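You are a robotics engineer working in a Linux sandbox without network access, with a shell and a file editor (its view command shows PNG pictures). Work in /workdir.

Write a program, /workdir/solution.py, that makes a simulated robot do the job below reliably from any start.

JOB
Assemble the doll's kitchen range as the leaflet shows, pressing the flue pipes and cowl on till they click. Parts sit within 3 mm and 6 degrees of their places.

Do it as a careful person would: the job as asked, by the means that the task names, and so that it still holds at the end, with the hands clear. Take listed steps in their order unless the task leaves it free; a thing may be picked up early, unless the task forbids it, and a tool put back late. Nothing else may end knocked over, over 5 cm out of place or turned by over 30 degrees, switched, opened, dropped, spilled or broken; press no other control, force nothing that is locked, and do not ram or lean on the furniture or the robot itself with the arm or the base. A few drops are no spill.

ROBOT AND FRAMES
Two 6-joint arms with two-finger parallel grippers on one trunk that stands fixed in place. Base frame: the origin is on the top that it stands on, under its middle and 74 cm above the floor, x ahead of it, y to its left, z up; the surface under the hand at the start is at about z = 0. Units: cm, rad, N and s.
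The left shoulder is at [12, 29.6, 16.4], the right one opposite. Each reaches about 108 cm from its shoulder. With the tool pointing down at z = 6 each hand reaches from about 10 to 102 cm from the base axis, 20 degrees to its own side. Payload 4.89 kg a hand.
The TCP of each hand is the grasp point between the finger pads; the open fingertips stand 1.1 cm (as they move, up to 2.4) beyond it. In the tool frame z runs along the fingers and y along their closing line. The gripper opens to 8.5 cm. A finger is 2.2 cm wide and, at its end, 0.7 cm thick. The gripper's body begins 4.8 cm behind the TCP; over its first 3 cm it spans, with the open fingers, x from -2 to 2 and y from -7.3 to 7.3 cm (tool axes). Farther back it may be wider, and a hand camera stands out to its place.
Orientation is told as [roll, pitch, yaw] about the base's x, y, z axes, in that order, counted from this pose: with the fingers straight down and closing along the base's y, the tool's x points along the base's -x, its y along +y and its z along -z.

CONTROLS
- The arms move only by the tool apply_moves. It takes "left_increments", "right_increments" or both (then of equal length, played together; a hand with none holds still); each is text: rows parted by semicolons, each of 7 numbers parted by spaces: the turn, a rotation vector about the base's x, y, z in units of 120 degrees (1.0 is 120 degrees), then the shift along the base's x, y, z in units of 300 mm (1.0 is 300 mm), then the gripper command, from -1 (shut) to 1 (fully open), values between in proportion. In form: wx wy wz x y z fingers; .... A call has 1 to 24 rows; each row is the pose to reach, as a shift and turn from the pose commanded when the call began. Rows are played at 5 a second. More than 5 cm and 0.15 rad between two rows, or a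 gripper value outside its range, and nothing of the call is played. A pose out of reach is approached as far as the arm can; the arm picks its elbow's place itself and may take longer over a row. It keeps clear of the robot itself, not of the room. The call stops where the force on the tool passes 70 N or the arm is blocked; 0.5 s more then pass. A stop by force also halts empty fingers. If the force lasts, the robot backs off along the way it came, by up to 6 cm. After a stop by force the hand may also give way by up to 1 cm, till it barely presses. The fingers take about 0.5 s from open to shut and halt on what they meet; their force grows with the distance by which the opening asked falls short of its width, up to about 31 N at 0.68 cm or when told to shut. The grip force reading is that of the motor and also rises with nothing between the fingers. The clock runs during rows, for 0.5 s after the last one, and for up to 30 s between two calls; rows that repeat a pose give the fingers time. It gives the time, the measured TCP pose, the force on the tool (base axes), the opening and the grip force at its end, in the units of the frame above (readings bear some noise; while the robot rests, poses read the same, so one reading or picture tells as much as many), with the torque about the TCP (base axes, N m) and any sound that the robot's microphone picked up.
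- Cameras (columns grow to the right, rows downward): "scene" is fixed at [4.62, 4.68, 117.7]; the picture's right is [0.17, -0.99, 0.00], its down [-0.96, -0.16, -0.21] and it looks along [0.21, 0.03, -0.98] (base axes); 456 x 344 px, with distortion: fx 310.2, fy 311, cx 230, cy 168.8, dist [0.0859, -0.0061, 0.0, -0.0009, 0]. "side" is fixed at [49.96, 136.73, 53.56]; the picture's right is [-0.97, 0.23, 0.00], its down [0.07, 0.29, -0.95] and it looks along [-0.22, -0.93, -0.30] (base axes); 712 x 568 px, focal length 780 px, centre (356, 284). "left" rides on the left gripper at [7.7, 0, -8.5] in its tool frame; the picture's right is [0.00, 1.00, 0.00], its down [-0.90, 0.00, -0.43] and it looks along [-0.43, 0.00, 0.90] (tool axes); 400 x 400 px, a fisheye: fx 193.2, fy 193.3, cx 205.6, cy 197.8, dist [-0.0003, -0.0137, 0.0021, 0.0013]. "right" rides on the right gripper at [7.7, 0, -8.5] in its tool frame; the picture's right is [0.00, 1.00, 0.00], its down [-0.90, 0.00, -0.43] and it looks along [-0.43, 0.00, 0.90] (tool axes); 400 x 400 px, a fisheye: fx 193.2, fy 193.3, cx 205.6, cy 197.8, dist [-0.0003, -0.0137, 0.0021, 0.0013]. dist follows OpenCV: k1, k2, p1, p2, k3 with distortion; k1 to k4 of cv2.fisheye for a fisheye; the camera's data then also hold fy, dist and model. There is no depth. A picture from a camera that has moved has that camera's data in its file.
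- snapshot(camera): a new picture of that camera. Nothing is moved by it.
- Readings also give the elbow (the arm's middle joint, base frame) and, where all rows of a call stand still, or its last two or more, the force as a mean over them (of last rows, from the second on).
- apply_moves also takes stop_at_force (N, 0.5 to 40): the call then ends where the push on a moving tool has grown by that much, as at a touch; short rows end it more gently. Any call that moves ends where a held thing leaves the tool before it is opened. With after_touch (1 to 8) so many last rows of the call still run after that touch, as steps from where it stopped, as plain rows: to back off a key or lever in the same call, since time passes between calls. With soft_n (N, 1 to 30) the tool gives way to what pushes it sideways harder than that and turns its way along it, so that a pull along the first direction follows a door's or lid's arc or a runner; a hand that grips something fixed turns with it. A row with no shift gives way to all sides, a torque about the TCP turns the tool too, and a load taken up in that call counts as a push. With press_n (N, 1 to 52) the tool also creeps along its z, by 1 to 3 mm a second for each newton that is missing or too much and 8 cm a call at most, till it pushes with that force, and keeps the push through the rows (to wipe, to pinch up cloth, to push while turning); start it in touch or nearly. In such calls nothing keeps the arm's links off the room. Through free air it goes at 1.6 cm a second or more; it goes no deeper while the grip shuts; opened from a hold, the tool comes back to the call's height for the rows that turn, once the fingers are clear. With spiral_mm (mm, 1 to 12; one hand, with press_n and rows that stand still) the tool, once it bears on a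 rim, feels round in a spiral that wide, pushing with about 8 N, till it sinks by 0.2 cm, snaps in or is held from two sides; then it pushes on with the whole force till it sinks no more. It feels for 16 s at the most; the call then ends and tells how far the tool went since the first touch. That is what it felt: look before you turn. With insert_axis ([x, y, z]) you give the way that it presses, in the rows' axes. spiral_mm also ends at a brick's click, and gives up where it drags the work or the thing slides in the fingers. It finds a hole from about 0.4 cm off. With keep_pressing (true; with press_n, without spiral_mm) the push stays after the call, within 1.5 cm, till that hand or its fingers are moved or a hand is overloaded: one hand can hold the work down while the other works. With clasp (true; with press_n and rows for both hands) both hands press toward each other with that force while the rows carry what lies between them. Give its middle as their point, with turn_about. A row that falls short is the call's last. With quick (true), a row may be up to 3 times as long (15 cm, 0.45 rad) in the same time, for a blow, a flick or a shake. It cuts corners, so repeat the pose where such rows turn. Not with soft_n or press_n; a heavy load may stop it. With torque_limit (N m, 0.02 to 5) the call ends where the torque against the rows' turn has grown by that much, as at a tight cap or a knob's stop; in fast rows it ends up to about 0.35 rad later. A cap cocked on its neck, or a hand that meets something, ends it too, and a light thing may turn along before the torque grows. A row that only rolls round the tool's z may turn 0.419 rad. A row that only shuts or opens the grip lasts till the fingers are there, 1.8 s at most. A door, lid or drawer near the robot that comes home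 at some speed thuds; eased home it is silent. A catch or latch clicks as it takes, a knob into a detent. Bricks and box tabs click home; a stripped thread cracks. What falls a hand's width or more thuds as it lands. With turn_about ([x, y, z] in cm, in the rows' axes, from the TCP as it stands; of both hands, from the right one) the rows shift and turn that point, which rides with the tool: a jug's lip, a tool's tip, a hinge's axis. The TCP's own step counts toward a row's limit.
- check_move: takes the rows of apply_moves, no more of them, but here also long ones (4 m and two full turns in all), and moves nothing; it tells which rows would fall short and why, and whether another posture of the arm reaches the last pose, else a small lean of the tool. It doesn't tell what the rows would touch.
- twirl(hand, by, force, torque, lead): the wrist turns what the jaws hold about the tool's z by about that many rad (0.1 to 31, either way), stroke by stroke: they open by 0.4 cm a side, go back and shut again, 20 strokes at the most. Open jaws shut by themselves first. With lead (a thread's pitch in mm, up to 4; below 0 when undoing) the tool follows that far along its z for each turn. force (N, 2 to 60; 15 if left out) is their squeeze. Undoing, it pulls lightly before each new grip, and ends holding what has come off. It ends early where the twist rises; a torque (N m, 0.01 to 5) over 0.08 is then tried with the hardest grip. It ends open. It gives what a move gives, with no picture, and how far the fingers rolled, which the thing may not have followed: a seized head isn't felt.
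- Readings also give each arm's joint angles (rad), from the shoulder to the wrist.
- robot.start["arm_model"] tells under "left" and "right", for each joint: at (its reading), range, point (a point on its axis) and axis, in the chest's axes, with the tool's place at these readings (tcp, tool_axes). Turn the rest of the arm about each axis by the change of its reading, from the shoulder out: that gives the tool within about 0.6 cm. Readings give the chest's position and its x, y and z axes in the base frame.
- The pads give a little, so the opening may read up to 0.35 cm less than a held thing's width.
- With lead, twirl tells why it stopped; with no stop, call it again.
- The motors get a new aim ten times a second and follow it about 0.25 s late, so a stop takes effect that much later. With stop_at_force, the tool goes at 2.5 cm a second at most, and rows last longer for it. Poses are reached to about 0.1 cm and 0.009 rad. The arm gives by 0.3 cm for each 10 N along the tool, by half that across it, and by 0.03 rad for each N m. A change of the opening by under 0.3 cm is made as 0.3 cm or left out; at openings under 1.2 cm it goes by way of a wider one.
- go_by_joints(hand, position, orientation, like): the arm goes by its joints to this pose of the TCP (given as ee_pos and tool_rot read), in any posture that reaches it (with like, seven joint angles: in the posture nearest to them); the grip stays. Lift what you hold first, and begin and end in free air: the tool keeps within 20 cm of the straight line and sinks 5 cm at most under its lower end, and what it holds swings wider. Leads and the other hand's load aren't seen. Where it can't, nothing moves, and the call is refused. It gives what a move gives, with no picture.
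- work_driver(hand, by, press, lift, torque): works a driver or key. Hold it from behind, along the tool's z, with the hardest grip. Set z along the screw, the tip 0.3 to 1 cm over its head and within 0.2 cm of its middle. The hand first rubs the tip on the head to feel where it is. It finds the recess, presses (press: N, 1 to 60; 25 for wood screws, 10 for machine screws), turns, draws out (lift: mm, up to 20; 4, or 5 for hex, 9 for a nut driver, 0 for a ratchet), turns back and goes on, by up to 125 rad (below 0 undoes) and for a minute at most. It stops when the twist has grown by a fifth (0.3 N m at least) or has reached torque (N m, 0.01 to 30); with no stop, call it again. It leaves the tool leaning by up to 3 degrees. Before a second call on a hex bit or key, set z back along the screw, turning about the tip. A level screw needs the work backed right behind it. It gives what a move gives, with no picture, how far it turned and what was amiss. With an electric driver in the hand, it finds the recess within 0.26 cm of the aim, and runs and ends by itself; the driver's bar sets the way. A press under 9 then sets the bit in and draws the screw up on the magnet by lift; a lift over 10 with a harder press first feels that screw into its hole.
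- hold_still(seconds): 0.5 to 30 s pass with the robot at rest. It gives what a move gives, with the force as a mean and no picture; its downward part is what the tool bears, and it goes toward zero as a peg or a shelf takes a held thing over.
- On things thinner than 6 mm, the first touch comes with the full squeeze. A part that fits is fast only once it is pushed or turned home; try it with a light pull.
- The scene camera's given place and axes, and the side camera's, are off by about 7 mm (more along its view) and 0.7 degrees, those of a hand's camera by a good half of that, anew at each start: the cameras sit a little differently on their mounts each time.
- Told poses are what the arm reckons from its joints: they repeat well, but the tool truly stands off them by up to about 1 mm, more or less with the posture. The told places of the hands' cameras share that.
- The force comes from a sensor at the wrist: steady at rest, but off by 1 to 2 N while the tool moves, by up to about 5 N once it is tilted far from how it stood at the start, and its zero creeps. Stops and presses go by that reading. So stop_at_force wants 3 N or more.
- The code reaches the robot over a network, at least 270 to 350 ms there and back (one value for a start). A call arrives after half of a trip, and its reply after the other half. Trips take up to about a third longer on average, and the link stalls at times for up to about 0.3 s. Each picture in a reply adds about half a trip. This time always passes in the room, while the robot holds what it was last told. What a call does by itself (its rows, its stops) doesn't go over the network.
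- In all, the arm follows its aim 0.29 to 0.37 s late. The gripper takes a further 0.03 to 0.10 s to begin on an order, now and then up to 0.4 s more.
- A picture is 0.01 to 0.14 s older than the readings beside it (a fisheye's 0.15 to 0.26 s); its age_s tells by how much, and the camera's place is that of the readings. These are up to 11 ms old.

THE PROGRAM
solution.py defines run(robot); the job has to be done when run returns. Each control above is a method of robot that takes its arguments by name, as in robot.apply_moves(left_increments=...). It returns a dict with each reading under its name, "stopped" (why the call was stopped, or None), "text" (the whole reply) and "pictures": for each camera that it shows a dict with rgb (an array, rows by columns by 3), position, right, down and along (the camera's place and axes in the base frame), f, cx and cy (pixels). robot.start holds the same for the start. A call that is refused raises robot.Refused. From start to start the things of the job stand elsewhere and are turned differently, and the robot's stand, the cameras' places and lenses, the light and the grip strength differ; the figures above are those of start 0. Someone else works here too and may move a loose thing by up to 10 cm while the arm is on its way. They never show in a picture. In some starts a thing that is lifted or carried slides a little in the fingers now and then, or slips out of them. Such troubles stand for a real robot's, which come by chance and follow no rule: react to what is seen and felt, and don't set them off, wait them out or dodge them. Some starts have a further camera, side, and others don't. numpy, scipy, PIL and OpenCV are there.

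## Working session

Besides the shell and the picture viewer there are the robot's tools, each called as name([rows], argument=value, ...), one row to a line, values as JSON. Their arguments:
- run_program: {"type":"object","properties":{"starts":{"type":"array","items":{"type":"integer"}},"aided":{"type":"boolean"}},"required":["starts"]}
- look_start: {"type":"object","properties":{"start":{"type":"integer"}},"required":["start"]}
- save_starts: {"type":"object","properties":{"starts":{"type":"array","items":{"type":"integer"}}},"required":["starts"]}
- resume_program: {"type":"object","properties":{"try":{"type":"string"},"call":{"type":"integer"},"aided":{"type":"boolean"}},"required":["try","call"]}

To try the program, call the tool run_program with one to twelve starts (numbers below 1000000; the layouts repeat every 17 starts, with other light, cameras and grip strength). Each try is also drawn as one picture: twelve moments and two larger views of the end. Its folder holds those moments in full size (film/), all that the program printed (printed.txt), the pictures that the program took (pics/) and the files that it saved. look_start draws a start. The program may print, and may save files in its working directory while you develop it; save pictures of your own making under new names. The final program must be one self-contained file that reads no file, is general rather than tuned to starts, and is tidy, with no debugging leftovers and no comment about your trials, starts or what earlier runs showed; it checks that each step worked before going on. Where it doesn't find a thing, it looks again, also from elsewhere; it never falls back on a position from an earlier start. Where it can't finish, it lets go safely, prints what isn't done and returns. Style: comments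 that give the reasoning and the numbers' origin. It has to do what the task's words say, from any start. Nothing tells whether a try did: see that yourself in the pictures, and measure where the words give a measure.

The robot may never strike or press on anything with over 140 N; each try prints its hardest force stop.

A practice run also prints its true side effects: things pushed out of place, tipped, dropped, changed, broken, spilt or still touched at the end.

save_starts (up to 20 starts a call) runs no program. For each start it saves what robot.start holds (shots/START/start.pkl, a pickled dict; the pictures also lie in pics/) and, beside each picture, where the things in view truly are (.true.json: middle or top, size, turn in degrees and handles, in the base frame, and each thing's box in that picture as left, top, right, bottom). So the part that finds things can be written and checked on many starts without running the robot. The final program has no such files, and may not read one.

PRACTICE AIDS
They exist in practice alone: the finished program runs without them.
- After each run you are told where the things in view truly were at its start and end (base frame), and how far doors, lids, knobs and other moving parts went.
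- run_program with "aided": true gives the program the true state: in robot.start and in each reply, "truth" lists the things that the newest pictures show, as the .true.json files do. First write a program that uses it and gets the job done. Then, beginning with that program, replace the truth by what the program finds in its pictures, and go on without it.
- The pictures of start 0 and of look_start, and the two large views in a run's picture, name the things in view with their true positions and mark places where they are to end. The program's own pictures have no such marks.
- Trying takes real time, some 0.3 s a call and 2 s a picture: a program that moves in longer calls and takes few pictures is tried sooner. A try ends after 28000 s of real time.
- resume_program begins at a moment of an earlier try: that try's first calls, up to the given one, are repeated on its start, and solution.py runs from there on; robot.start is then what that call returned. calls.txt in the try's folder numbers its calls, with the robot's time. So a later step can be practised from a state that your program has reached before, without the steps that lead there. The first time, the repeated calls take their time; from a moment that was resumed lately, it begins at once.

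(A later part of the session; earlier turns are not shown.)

View /tmp/a.png

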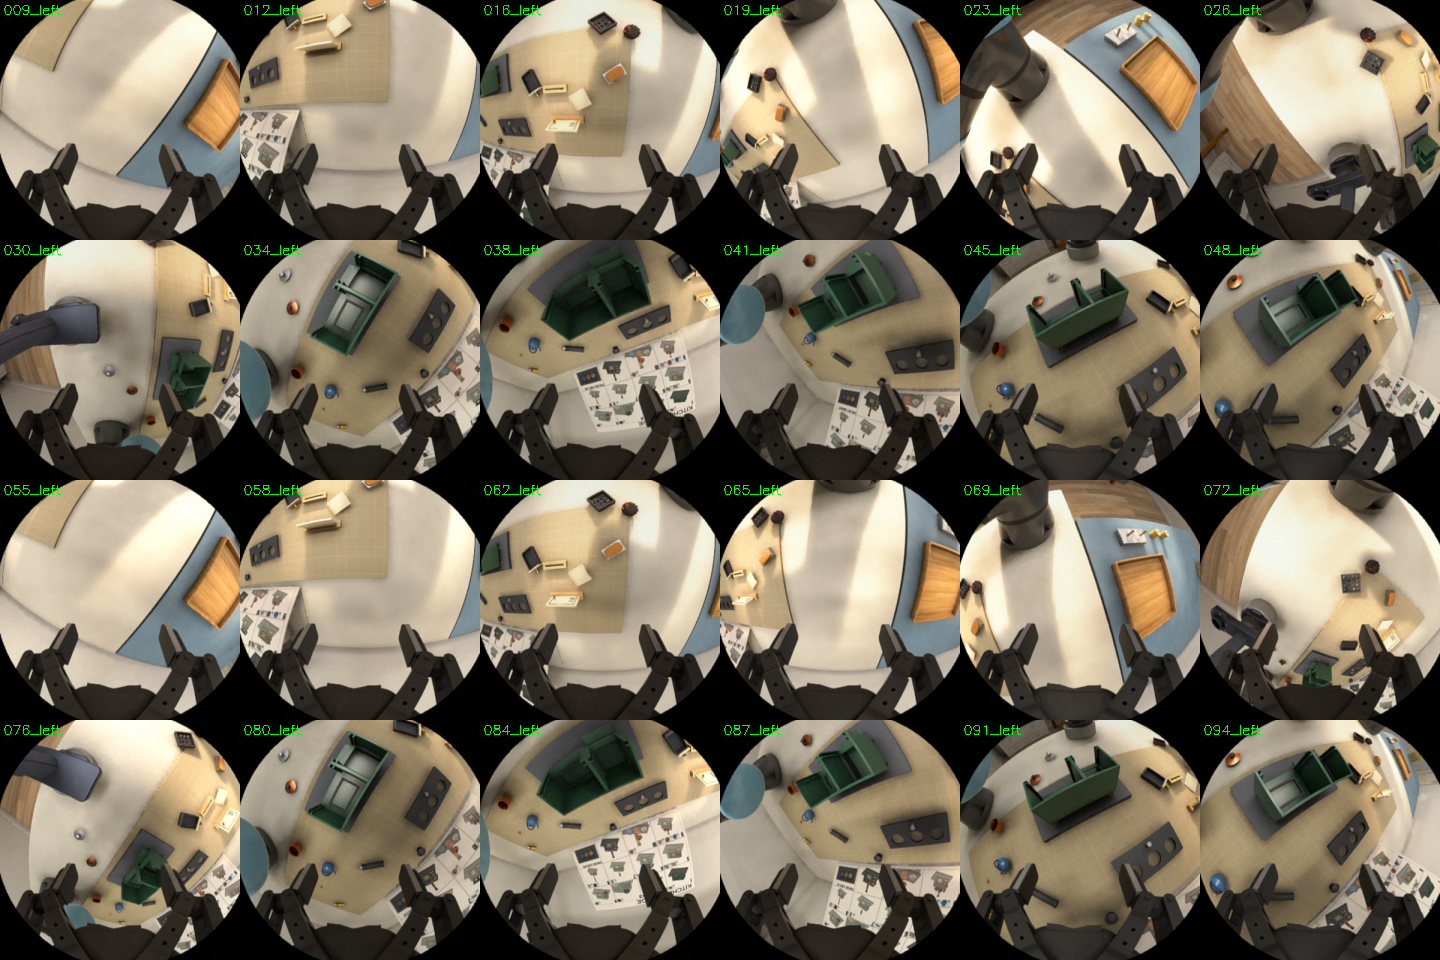

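```bash
cd /workdir && wc -l src/* solution.py && cat src/80_job* | head -420
```

```text
     7 src/00_head.py
    92 src/10_maths.py
   172 src/20_shapes.py
   213 src/30_models.py
   268 src/40_robot.py
   192 src/50_space.py
   150 src/55_world.py
   164 src/60_sight.py
   357 src/65_find.py
   108 src/67_fallen.py
   232 src/70_plan.py
   630 src/80_job.py
  2560 solution.py
  5145 total
# --------------------------------------------------------------------------
# Getting about and looking.
# --------------------------------------------------------------------------

# Views from 25 cm show about 20 cm of the table clearly; these cover it between the arms' feet and the leaflet.
CELLS = {"left": ((42, 40), (42, 20), (26, 20), (26, 40), (16, 54), (6, 24), (10, 2)),
         "right": ((42, 0), (42, -20), (42, -40), (26, -40), (26, -20), (6, -22), (26, 0))}
# Until they are found, the range, the leaflet and a door in a holder may be anywhere in these.
UNKNOWN = [(Shape([Box((14, 42), (-60, 75), (0, 10), "paper"),
                   Box((0, 20), (-60, 75), (0, 34), "paper", pose([49, 0, 0], about(Y, 36)))], step=20), np.eye(4))]
STANDING_DOOR = Shape([Box((11.1, 13.5), (21, 29), (0, 5.8), "cream")], step=1)
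LIKELY = 0.33  # the merit of a part that is seen from near by; other things stay under it


class Scout:
    def __init__(self, robot):
        self.world, self.parts = World(), kit()
        self.arms = [Arm(robot, "left"), Arm(robot, "right")]  # the one that is out comes first
        self.arms[0].other, self.arms[1].other = self.arms[::-1]

    def obstacles(self):
        if self.world.range is None:
            return self.world.things() + UNKNOWN
        return self.world.things() + [(STANDING_DOOR, self.world.board)] * ("oven door" not in self.world.met)

    def rise(self, arm):
        """Out into the open. Where no way seems free, a place is misjudged, and up is the safest."""
        for end in itertools.chain(exits(arm, arm.aim, self.obstacles()), [shifted(arm.aim, HOVER * Z)]):
            if end is arm.aim:
                return
            if arm.can_play([end]):
                arm.line(end, 0.8)
                return
        raise Trouble(f"the {arm.name} arm can't get clear")

    def way_to(self, arm, target):
        """Rises, and gives the rows from there to a pose, or None."""
        self.rise(arm)
        return next(filter(arm.can_play, ways_to(arm, target, self.obstacles())), None)

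    def travel(self, arm, target):
        rows = self.way_to(arm, target)
        while rows is None and arm.trail:  # a look may have led it into a corner, from which the only way is back
            way = arm.trail.pop()
            arm.play(straight(arm.aim, way[-1], 1.0) + way[-2::-1])
            rows = self.way_to(arm, target)
        arm.trail = []
        if rows is None:
            arm.barred.append(wrist_of(target))
            raise Trouble(f"no free way was found for the {arm.name} arm")
        arm.play(rows)

    def park(self, arm):
        if gap(arm.aim, arm.parked)[0] > 1:
            self.travel(arm, arm.parked)

    def use(self, arm):
        """One arm works at a time, and the other waits out of its way."""
        self.park(arm.other)
        self.arms = [arm, arm.other]

    def spread_jaws(self, arm, opening):
        """Opens or shuts the empty jaws, higher up if they would meet something here."""
        if abs(opening - arm.opening) < 0.1:
            return
        self.rise(arm)
        for up in range(0, 9, 2):
            at = shifted(arm.aim, up * Z)
            if all(is_clear(self.obstacles(), hand_shape(round(w, 1)), at, 0.6) for w in np.linspace(arm.width, opening, 5)):
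                break
        if up:
            arm.line(at)
        arm.set_jaws(opening)
        if arm.width > opening + 0.2:
            raise Trouble("the fingers have shut on something")

    def look(self, arms, point, distance, toward=Z):
        """A picture of a point by the first arm that can take one, as a list."""
        for arm in arms:
            for tool in itertools.islice(viewpoints(arm, np.array(point, float), distance, unit(toward), self.obstacles()), 3):
                self.use(arm)
                self.spread_jaws(arm, WIDE)  # so they hide the least
                rows = self.way_to(arm, tool)
                if rows:
                    trail, arm.trail = arm.trail[-3:] + [[arm.aim] + rows], []
                    arm.play(rows)
                    arm.trail = trail
                    return [Picture(arm)]
        return []

    def scan(self, arm):
        return [picture for x, y in CELLS[arm.name] for picture in self.look([arm], (x, y, 1), 25)]

    def calibrate(self, arm):
        """The cameras sit up to 1 cm off their told places. Five views of the range show by how much."""
        world = self.world
        pictures = [picture for toward in ((0, 0, 1), (-0.7, 0.2, 1), (0, 0.8, 1), (0.7, -0.2, 1), (0, -0.8, 1))
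                    for picture in self.look([arm], apply(world.range, 7 * Z), 16, toward)]
        at, found = fit(RANGE, world.range, leeway((1, 1, 0.05), (0.1, 0.1, 2)), pictures, [], (12, 10, 8, 6, 5, 4, 3, 2, 2), arm)
        note("calibrated", arm.name, found, len(pictures), at[:3, 3])
        if found < 0.45:
            raise Trouble("the range's edges were not made out")
        world.place_range(at)
        world.board = world.range

    def get_bearings(self):
        world = self.world = World()
        left, right = sorted(self.arms, key=lambda arm: arm.name)
        pictures = self.scan(left)
        at = find_range(pictures)
        if at is None:
            pictures += self.scan(right)
            at = find_range(pictures)
        if at is None:
            raise Trouble("the range was not found")
        world.board = world.range = at
        self.calibrate(left)
        self.calibrate(right)
        identify(self.parts, pictures + self.scan(right), world)

    def see_range(self, pictures, guess, others, roughly=False):
        """The range's pose in these pictures, and the share of its outline that is found."""
        things = [(part.shape, guess @ at) for part, at in self.world.fitted.items()] + others
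        if roughly:
            return fit(RANGE, guess, leeway((1, 1, 0.05), (0.1, 0.1, 3)), pictures, things, (14, 10, 8, 6, 4, 3, 2, 2))
        return fit(RANGE, guess, leeway((0.12, 0.12, 0.05), (0.1, 0.1, 0.4)), pictures, things)

    def refit_range(self, pictures, others):
        """The range's pose anew: it may have been moved, and the arm's error changes with its posture."""
        world, before = self.world, self.world.range
        at, found = self.see_range(pictures, before, others)
        for guess in (before, find_range(pictures)) if pictures and found < 0.55 else ():
            if guess is not None:
                wide = self.see_range(pictures, guess, others, roughly=True)
                at, found = wide if wide[1] > found + 0.1 else (at, found)
        note("range", found, twist(world.range, at, RANGE.centre))
        if found < 0.35:
            return before
        world.place_range(at)
        if gap(at, before)[0] > 1.5:
            raise Trouble("the range has been moved")
        return at

    def make_out(self, part, pictures):
        """The merit and pose of a part, if it is about where it is thought to be."""
        world, guess, things = self.world, self.world.loose[part], self.world.things(part.shape)
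        if world.holder_of(part, guess):
            return in_holder(part, guess, pictures, world, -0.2)
        if world.is_propped(part, guess) or apply(guess, part.shape.skin)[:, 2].min() > 3:  # it is at or on the range
            at, found = fit(part.plain.shape, guess, leeway((0.2, 0.15, 0.04), (3, 1, 4)), pictures, things, (5, 4, 3, 2, 2))
            if found > 0.48 and Evidence(part, pictures, world).support(at) > SUPPORTED:
                return found, at
        score, at = recognise(part, apply(guess, part.shape.centre), pictures, world)
        if score < LIKELY and not is_clear([(RANGE, world.range)], part.shape, guess, 0.7):
            at, found = fit(part.plain.shape, guess, leeway(0.15, 3), pictures, things)
            score = (found - EDGES_ALONE) * (Evidence(part, pictures, world).support(at) > SUPPORTED)
        return score, at

    def make_out_fallen(self, part, pictures):
        """The same for a part that may lie anyhow. A usual pose stands unless another is clearly better."""
        world, evidence = self.world, Evidence(part, pictures, self.world)
        point, (score, at) = apply(world.loose[part], part.shape.centre), self.make_out(part, pictures)
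        usual = evidence.merit(*fit(evidence.shape, at, leeway(0.02, 0.5), pictures, evidence.things, (2, 2))) if score > LIKELY else 0
        near_range = distances([(RANGE, world.range)], point[None], 5)[0] < 4
        better, found, other = evidence.hunt(point, HOB_TOP + 4 if near_range else 4)
        note("hunt", part.name, score, usual, better, found, apply(other, part.shape.centre), other[:3, 2])
        least = 0.15 if found > 0.58 and world.is_at_rest(part, other) else 0.25  # bright metal mirrors the board
        if better > max(least, usual + 0.04) and (score < LIKELY or np.any(np.greater(difference(part.plain, at, other), (0.3, 10)))):
            return max(found, LIKELY), other
        return score, at

    def inspect(self, part, wary):
        """Looks at a part from near by until two results agree. Tells whether it is there."""
        world, pictures = self.world, []
        for bearing in (20, 140, 260, 80):
            before = world.loose[part]
            toward = about(Z, bearing) @ about(Y, 25) @ Z
            if world.is_propped(part, before):
                toward = world.way_out(part, before) + 0.6 * toward - 0.4 * Z
            pictures += self.look(self.arms, apply(before, part.shape.centre), 17, toward)
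            if wary and bearing == 20:
                continue
            if not pictures:
                return False
            score, at = (self.make_out_fallen if wary else self.make_out)(part, pictures)
            note("inspect", part.name, score, at is not None and difference(part, at, before))
            if score < LIKELY and (not wary or bearing != 140):
                return False
            if score >= LIKELY:
                world.loose[part] = at = oriented(part, at, pictures, world.things(part.shape))
                if wary:
                    (world.awry.discard if world.is_at_rest(part, at) else world.awry.add)(part)
                distance, degrees = difference(part, at, before)
                if distance < 0.5 and degrees < (4 if part.wires else 10) and len(pictures) > 2 * bool(part.wires):
                    break
        return True

    def review_beside(self, part):
        """Looks at what lies beside a fallen part. What it leans on is there, though it may be too hidden to be known."""
        world = self.world
        for other, at in list(world.loose.items()):
            if other is not part and not is_clear([(other.shape, at)], part.shape, world.loose[part], 2):
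                if not self.inspect(other, False) and part not in world.awry:
                    del world.loose[other]

    def find(self, part, wary):
        """Makes sure where a part lies: where it was, else about there, else anywhere on the table.
        Where it isn't known by its shape, the patches of its paint, the range and the hob are looked at."""
        world = self.world
        if part in world.loose:
            if self.inspect(part, wary):
                return
            point = apply(world.loose.pop(part), part.shape.centre)
            identify([part], self.look(self.arms, point, 24) + self.look(self.arms, point, 24, (0.5, 0.3, 1)), world)
            note("search near", part.name, part in world.loose)
            if part in world.loose and self.inspect(part, True):
                return
        world.loose.pop(part, None)
        pictures = [picture for arm in list(self.arms) for picture in self.scan(arm)]
        world.loose = {p: at for p, at in world.loose.items() if world.holder_of(p, at)}
        identify([p for p in self.parts if p not in world.fitted and p not in world.loose], pictures, world)
        note("search all", [p.name for p in self.parts if p not in world.fitted and p not in world.loose])
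        if part in world.loose and self.inspect(part, True):
            return
        leads = spots(part.shape, *paint_map(pictures, world))
        others = [(other.shape, at) for other, at in world.loose.items() if other is not part]
        inside = apply(world.range, [(0, y, LEDGE + 2) for y in (FIRE_Y, OVEN_Y)])
        on_hob = [apply(at, (0, y, 2)) for other, at in world.loose.items() if other.name == "hob" and other is not part for y in (-3.5, 3.5)]
        for point in [*leads[distances(others, leads, 2) > 1.2][:4], *inside, *on_hob]:
            world.loose[part] = pose(point - part.shape.centre)
            note("lead", point)
            if self.inspect(part, True):
                return
        del world.loose[part]
        raise Stuck(f"the {part.name} was not found")


# --------------------------------------------------------------------------
# The job.
# --------------------------------------------------------------------------

class Job(Scout):
    def __init__(self, robot):
        super().__init__(robot)
        self.short = set()  # the parts that were let go before they were home
        self.done = []

    # ---- Measuring what is held, and where it goes

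    def host_of(self, part):
        return next((p for p in self.world.fitted if p.name == part.host), None)

    def seat_of(self, part):
        """A part's place in the range, centred on its host as that really sits."""
        host = self.host_of(part)
        return np.array(part.seat) if host is None else apply(self.world.fitted[host], np.subtract(part.seat, host.seat))

    def locate(self, host, picture, part):
        """The range's frame as the thing that takes a held part gives it: a fitted part or the
        range itself. Seen in one picture with the held part, the arm's own error drops out."""
        world, arm = self.world, picture.arm
        load = [(part.plain.shape, arm.tool @ arm.load[1])]
        frame = self.refit_range([picture], load)
        if host is None:
            return frame
        shape, seated = host.plain.shape, world.fitted[host]
        guess = frame @ (pose(seated[:3, 3]) if host.plain.order == ROUND else seated)
        at, found = fit(shape, guess, leeway((0.08, 0.08, 0.02), (0.1, 0.1, 0.4)), [picture], world.things(host.shape) + load)
        note("host", found, twist(guess, at, shape.centre))
        return (at if found > 0.4 else guess) @ inverse(pose(host.seat))

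    def measure_load(self, move):
        """Takes a picture of the held part, and measures how it sits between the pads."""
        arm, part = move.arm, move.grasp.part
        move.check_grip()
        picture = Picture(arm)
        at = move.fit_held(picture, self.world.fixed())
        note("load", 0, twist(arm.tool @ move.held, at, part.shape.centre))
        arm.load = part, inverse(arm.tool) @ at
        return picture

    # ---- Handling parts

    def take(self, move):
        arm, grasp, world = move.arm, move.grasp, self.world
        part, pinch, start = grasp.part, grasp.pinch, move.start
        back = way_back(start @ grasp.tool, world.way_out(part, start))
        hover = shifted(start @ grasp.tool, HOVER * back)
        self.use(arm)
        self.spread_jaws(arm, WIDE if is_clear(self.obstacles(), hand_shape(8.5), hover, 1.0) else pinch.width + pinch.room)
        self.travel(arm, hover)
        picture, shape, things = Picture(arm), part.figure(start), world.things(part.shape)
        at, found = fit(shape, start, leeway((0.15, 0.15, 0.04), (0.7, 0.7, 3)), [picture], things)
        score = merit(part, at, found, [picture], world)
        note("hover", found, score, twist(start, at, shape.centre))
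        if found < 0.3 or score < 0.2 and found < 0.5 and Evidence(part, [picture], world).support(at) < 0.6:
            if picture.shows(apply(start, shape.centre), things):
                raise Trouble(f"the {part.name} is no longer there")
            at = start
        world.loose[part], tool = at, at @ grasp.tool
        arm.opening = pinch.width + pinch.room
        arm.line(shifted(tool, 3.4 * back))
        arm.home_in(shifted(tool, 2.8 * back), -0.6 * back)
        touched = arm.feel(-back, 2.8, 5)
        note("down", touched, twist(tool, arm.tool, np.zeros(3)), arm.force)
        if (arm.tool[:3, 3] - tool[:3, 3]) @ back > 0.25:
            raise Trouble(f"the fingers met something on their way to the {part.name}")
        if touched:
            arm.line(shifted(arm.aim, 0.08 * back))
        arm.set_jaws(0)
        note("shut", arm.width, pinch.width, arm.force)
        if not -0.4 < arm.width - pinch.width < 0.35 or arm.width < 0.12:
            raise Trouble(f"the {part.name} was not gripped")
        # Shutting has centred the part and turned its faces to the pads.
        slip = twist(np.eye(4), inverse(arm.tool) @ tool, np.zeros(3)) * (1, 0, 1, 0, 1, 0)
        move.held = twisted(np.eye(4), slip, np.zeros(3)) @ inverse(grasp.tool)
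        move.start = world.loose.pop(part)
        arm.load = part, move.held
        if world.is_propped(part, at):
            arm.line(shifted(arm.aim, 1.2 * world.way_out(part, at)), 0.4)
        self.rise(arm)
        move.check_grip()

    def let_go(self, move, out=Z):
        arm = move.arm
        arm.set_jaws(move.grasp.opening)
        arm.load = None
        end = shifted(arm.aim, HOVER * way_back(arm.aim, out))
        if arm.can_play([end]):
            arm.play(straight(arm.aim, between(arm.aim, end, 0.4), 0.3) + straight(between(arm.aim, end, 0.4), end, 1.0) + [end])

    def set_down(self, move, back=False):
        """Lowers the held part onto the end of its move, or back onto its start, and leaves it there."""
        arm, part, world = move.arm, move.grasp.part, self.world
        place = move.start if back else world.range @ move.end
        out, lead = world.way_out(part, place), HOVER - 0.6 if back else 1.5
        self.travel(arm, shifted(place @ inverse(arm.load[1]), HOVER * out))
        if not back:
            picture = self.measure_load(move)
            if out[2] < 1:  # a propped door is let go just short of the wall, and tips against it
                frame = self.locate(None, picture, part)
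                place = shifted(frame @ move.end, 0.12 * np.sign(out[1]) * frame[:3, 1])
        for offset in probes(0.06 * X, 0.06 * Y, 9 if world.holder_of(part, place) else 1):
            goal = shifted(place, offset) @ inverse(arm.load[1])
            arm.home_in(shifted(goal, lead * out), -0.6 * out)
            arm.feel(-out, lead + 0.15, 3, (0, 1.5))
            note("set down", twist(goal, arm.tool, np.zeros(3)), arm.force)
            if (arm.tool[:3, 3] - goal[:3, 3]) @ out < SLOT_DEPTH / 2:
                break
        world.loose[part] = place
        if not back:
            world.awry.discard(part)
        self.let_go(move, out)

    def ease_in(self, move):
        """Brings the held part to its seat along a straight way. Where it meets a rim, it is
        drawn back and tried a little to the side. Tells how far it stays from the way's end."""
        arm, part, world = move.arm, move.grasp.part, self.world
        out, travel = world.range[:3, :3] @ part.out, part.travel - move.grasp.pinch.short
        if part.out[2]:
            offsets, beyond = probes(part.play * X, part.play * Y, 13 if part.is_door else 9), 0.25
        else:  # the pan is carried just above the floor, and has more play that way
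            offsets, beyond = probes(0.13 * Z, 0.08 * Y, 9) + 0.08 * Z, 0
        self.travel(arm, shifted(world.range @ move.end @ inverse(arm.load[1]), (travel + part.lead) * out + 0.25 * Z))
        highest = 0
        for offset in offsets:
            frame = self.locate(self.host_of(part), self.measure_load(move), part)
            goal = frame @ shifted(move.end, offset) @ inverse(arm.load[1])

            def left():
                return (arm.tool[:3, 3] - goal[:3, 3]) @ out

            arm.home_in(shifted(goal, (travel + 0.25) * out), -0.35 * out)
            touched = arm.feel(-out, travel + 0.25 + beyond, 3.5, (0.7, 0.75))
            note("probe", offset, touched, left(), twist(goal, arm.tool, np.zeros(3)), arm.force, arm.width)
            if part.clicks and 0.55 < left() < PIN:  # on the pin's chamfer, which wants a firmer push
                before = left()
                arm.line(shifted(arm.aim, -0.25 * out), 0.1)
                if left() < before - 0.1:
                    touched = arm.feel(-out, 0.8, 3.5, (0.8, 0))
                note("leant", touched, left(), arm.force)
            # A pipe stops at its catch. A door or the pan is guided after 1.2 cm, and can be pushed from there.
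            # A part that has slid in the fingers lands early, but deeper than it did on a rim.
            landed = left() < np.clip(highest - 0.25, 0.22, 0.35) or part.push and travel - left() > 1.2
            if touched and left() < 0.55 if part.clicks else landed:
                return left()
            highest = max(highest, left())
            arm.line(shifted(arm.aim, (travel + part.lead - left()) * out), 0.6)
        raise Trouble(f"the {part.name} did not go in")

    def insert(self, move):
        arm, part = move.arm, move.grasp.part
        clicks, left = arm.clicks, self.ease_in(move) + move.grasp.pinch.short
        if part.clicks and arm.clicks == clicks:
            self.press(arm, Z, 32)
        self.world.fitted[part] = pose(self.seat_of(part))
        falls = part.tipped[1] > 0.5  # so the coal does, which has more play than the task allows
        if arm.clicks == clicks if part.clicks else part.push and left > 0.15 or falls:
            self.short.add(part)
        self.let_go(move)

    def press(self, arm, out, force):
        """Pushes till it clicks or up to a force, by 6 N a step: the arm gives 0.3 cm for each 10 N."""
        start, rest, clicks = arm.tool, arm.force, arm.clicks
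        for _ in range(8):
            arm.line(shifted(arm.aim, -0.2 * out), 0.1)
            gone = (start[:3, 3] - arm.tool[:3, 3]) @ out
            note("press", gone, arm.force - rest, arm.clicks - clicks, arm.width)
            if arm.clicks > clicks or (arm.force - rest) @ out > force or arm.load and gone > 0.6:
                break
        arm.line(arm.tool)

    def reach_with_tips(self, part, tips, lead, rolls):
        """Brings the shut fingertips to a stretch before a point of the range. Gives the arm and its pose at the point."""
        world = self.world
        for arm, roll in itertools.product(self.arms, rolls):
            tool = world.range @ pose(tips + finger_tip(0) * Z, about(Z, roll) @ DOWN)
            start = shifted(tool, world.range[:3, :3] @ lead)
            if all(can_stand(arm, end, 0, self.obstacles()) for end in (tool, start)) and is_clear(self.obstacles(), hand_shape(0.0), start, 0.3):
                self.use(arm)
```

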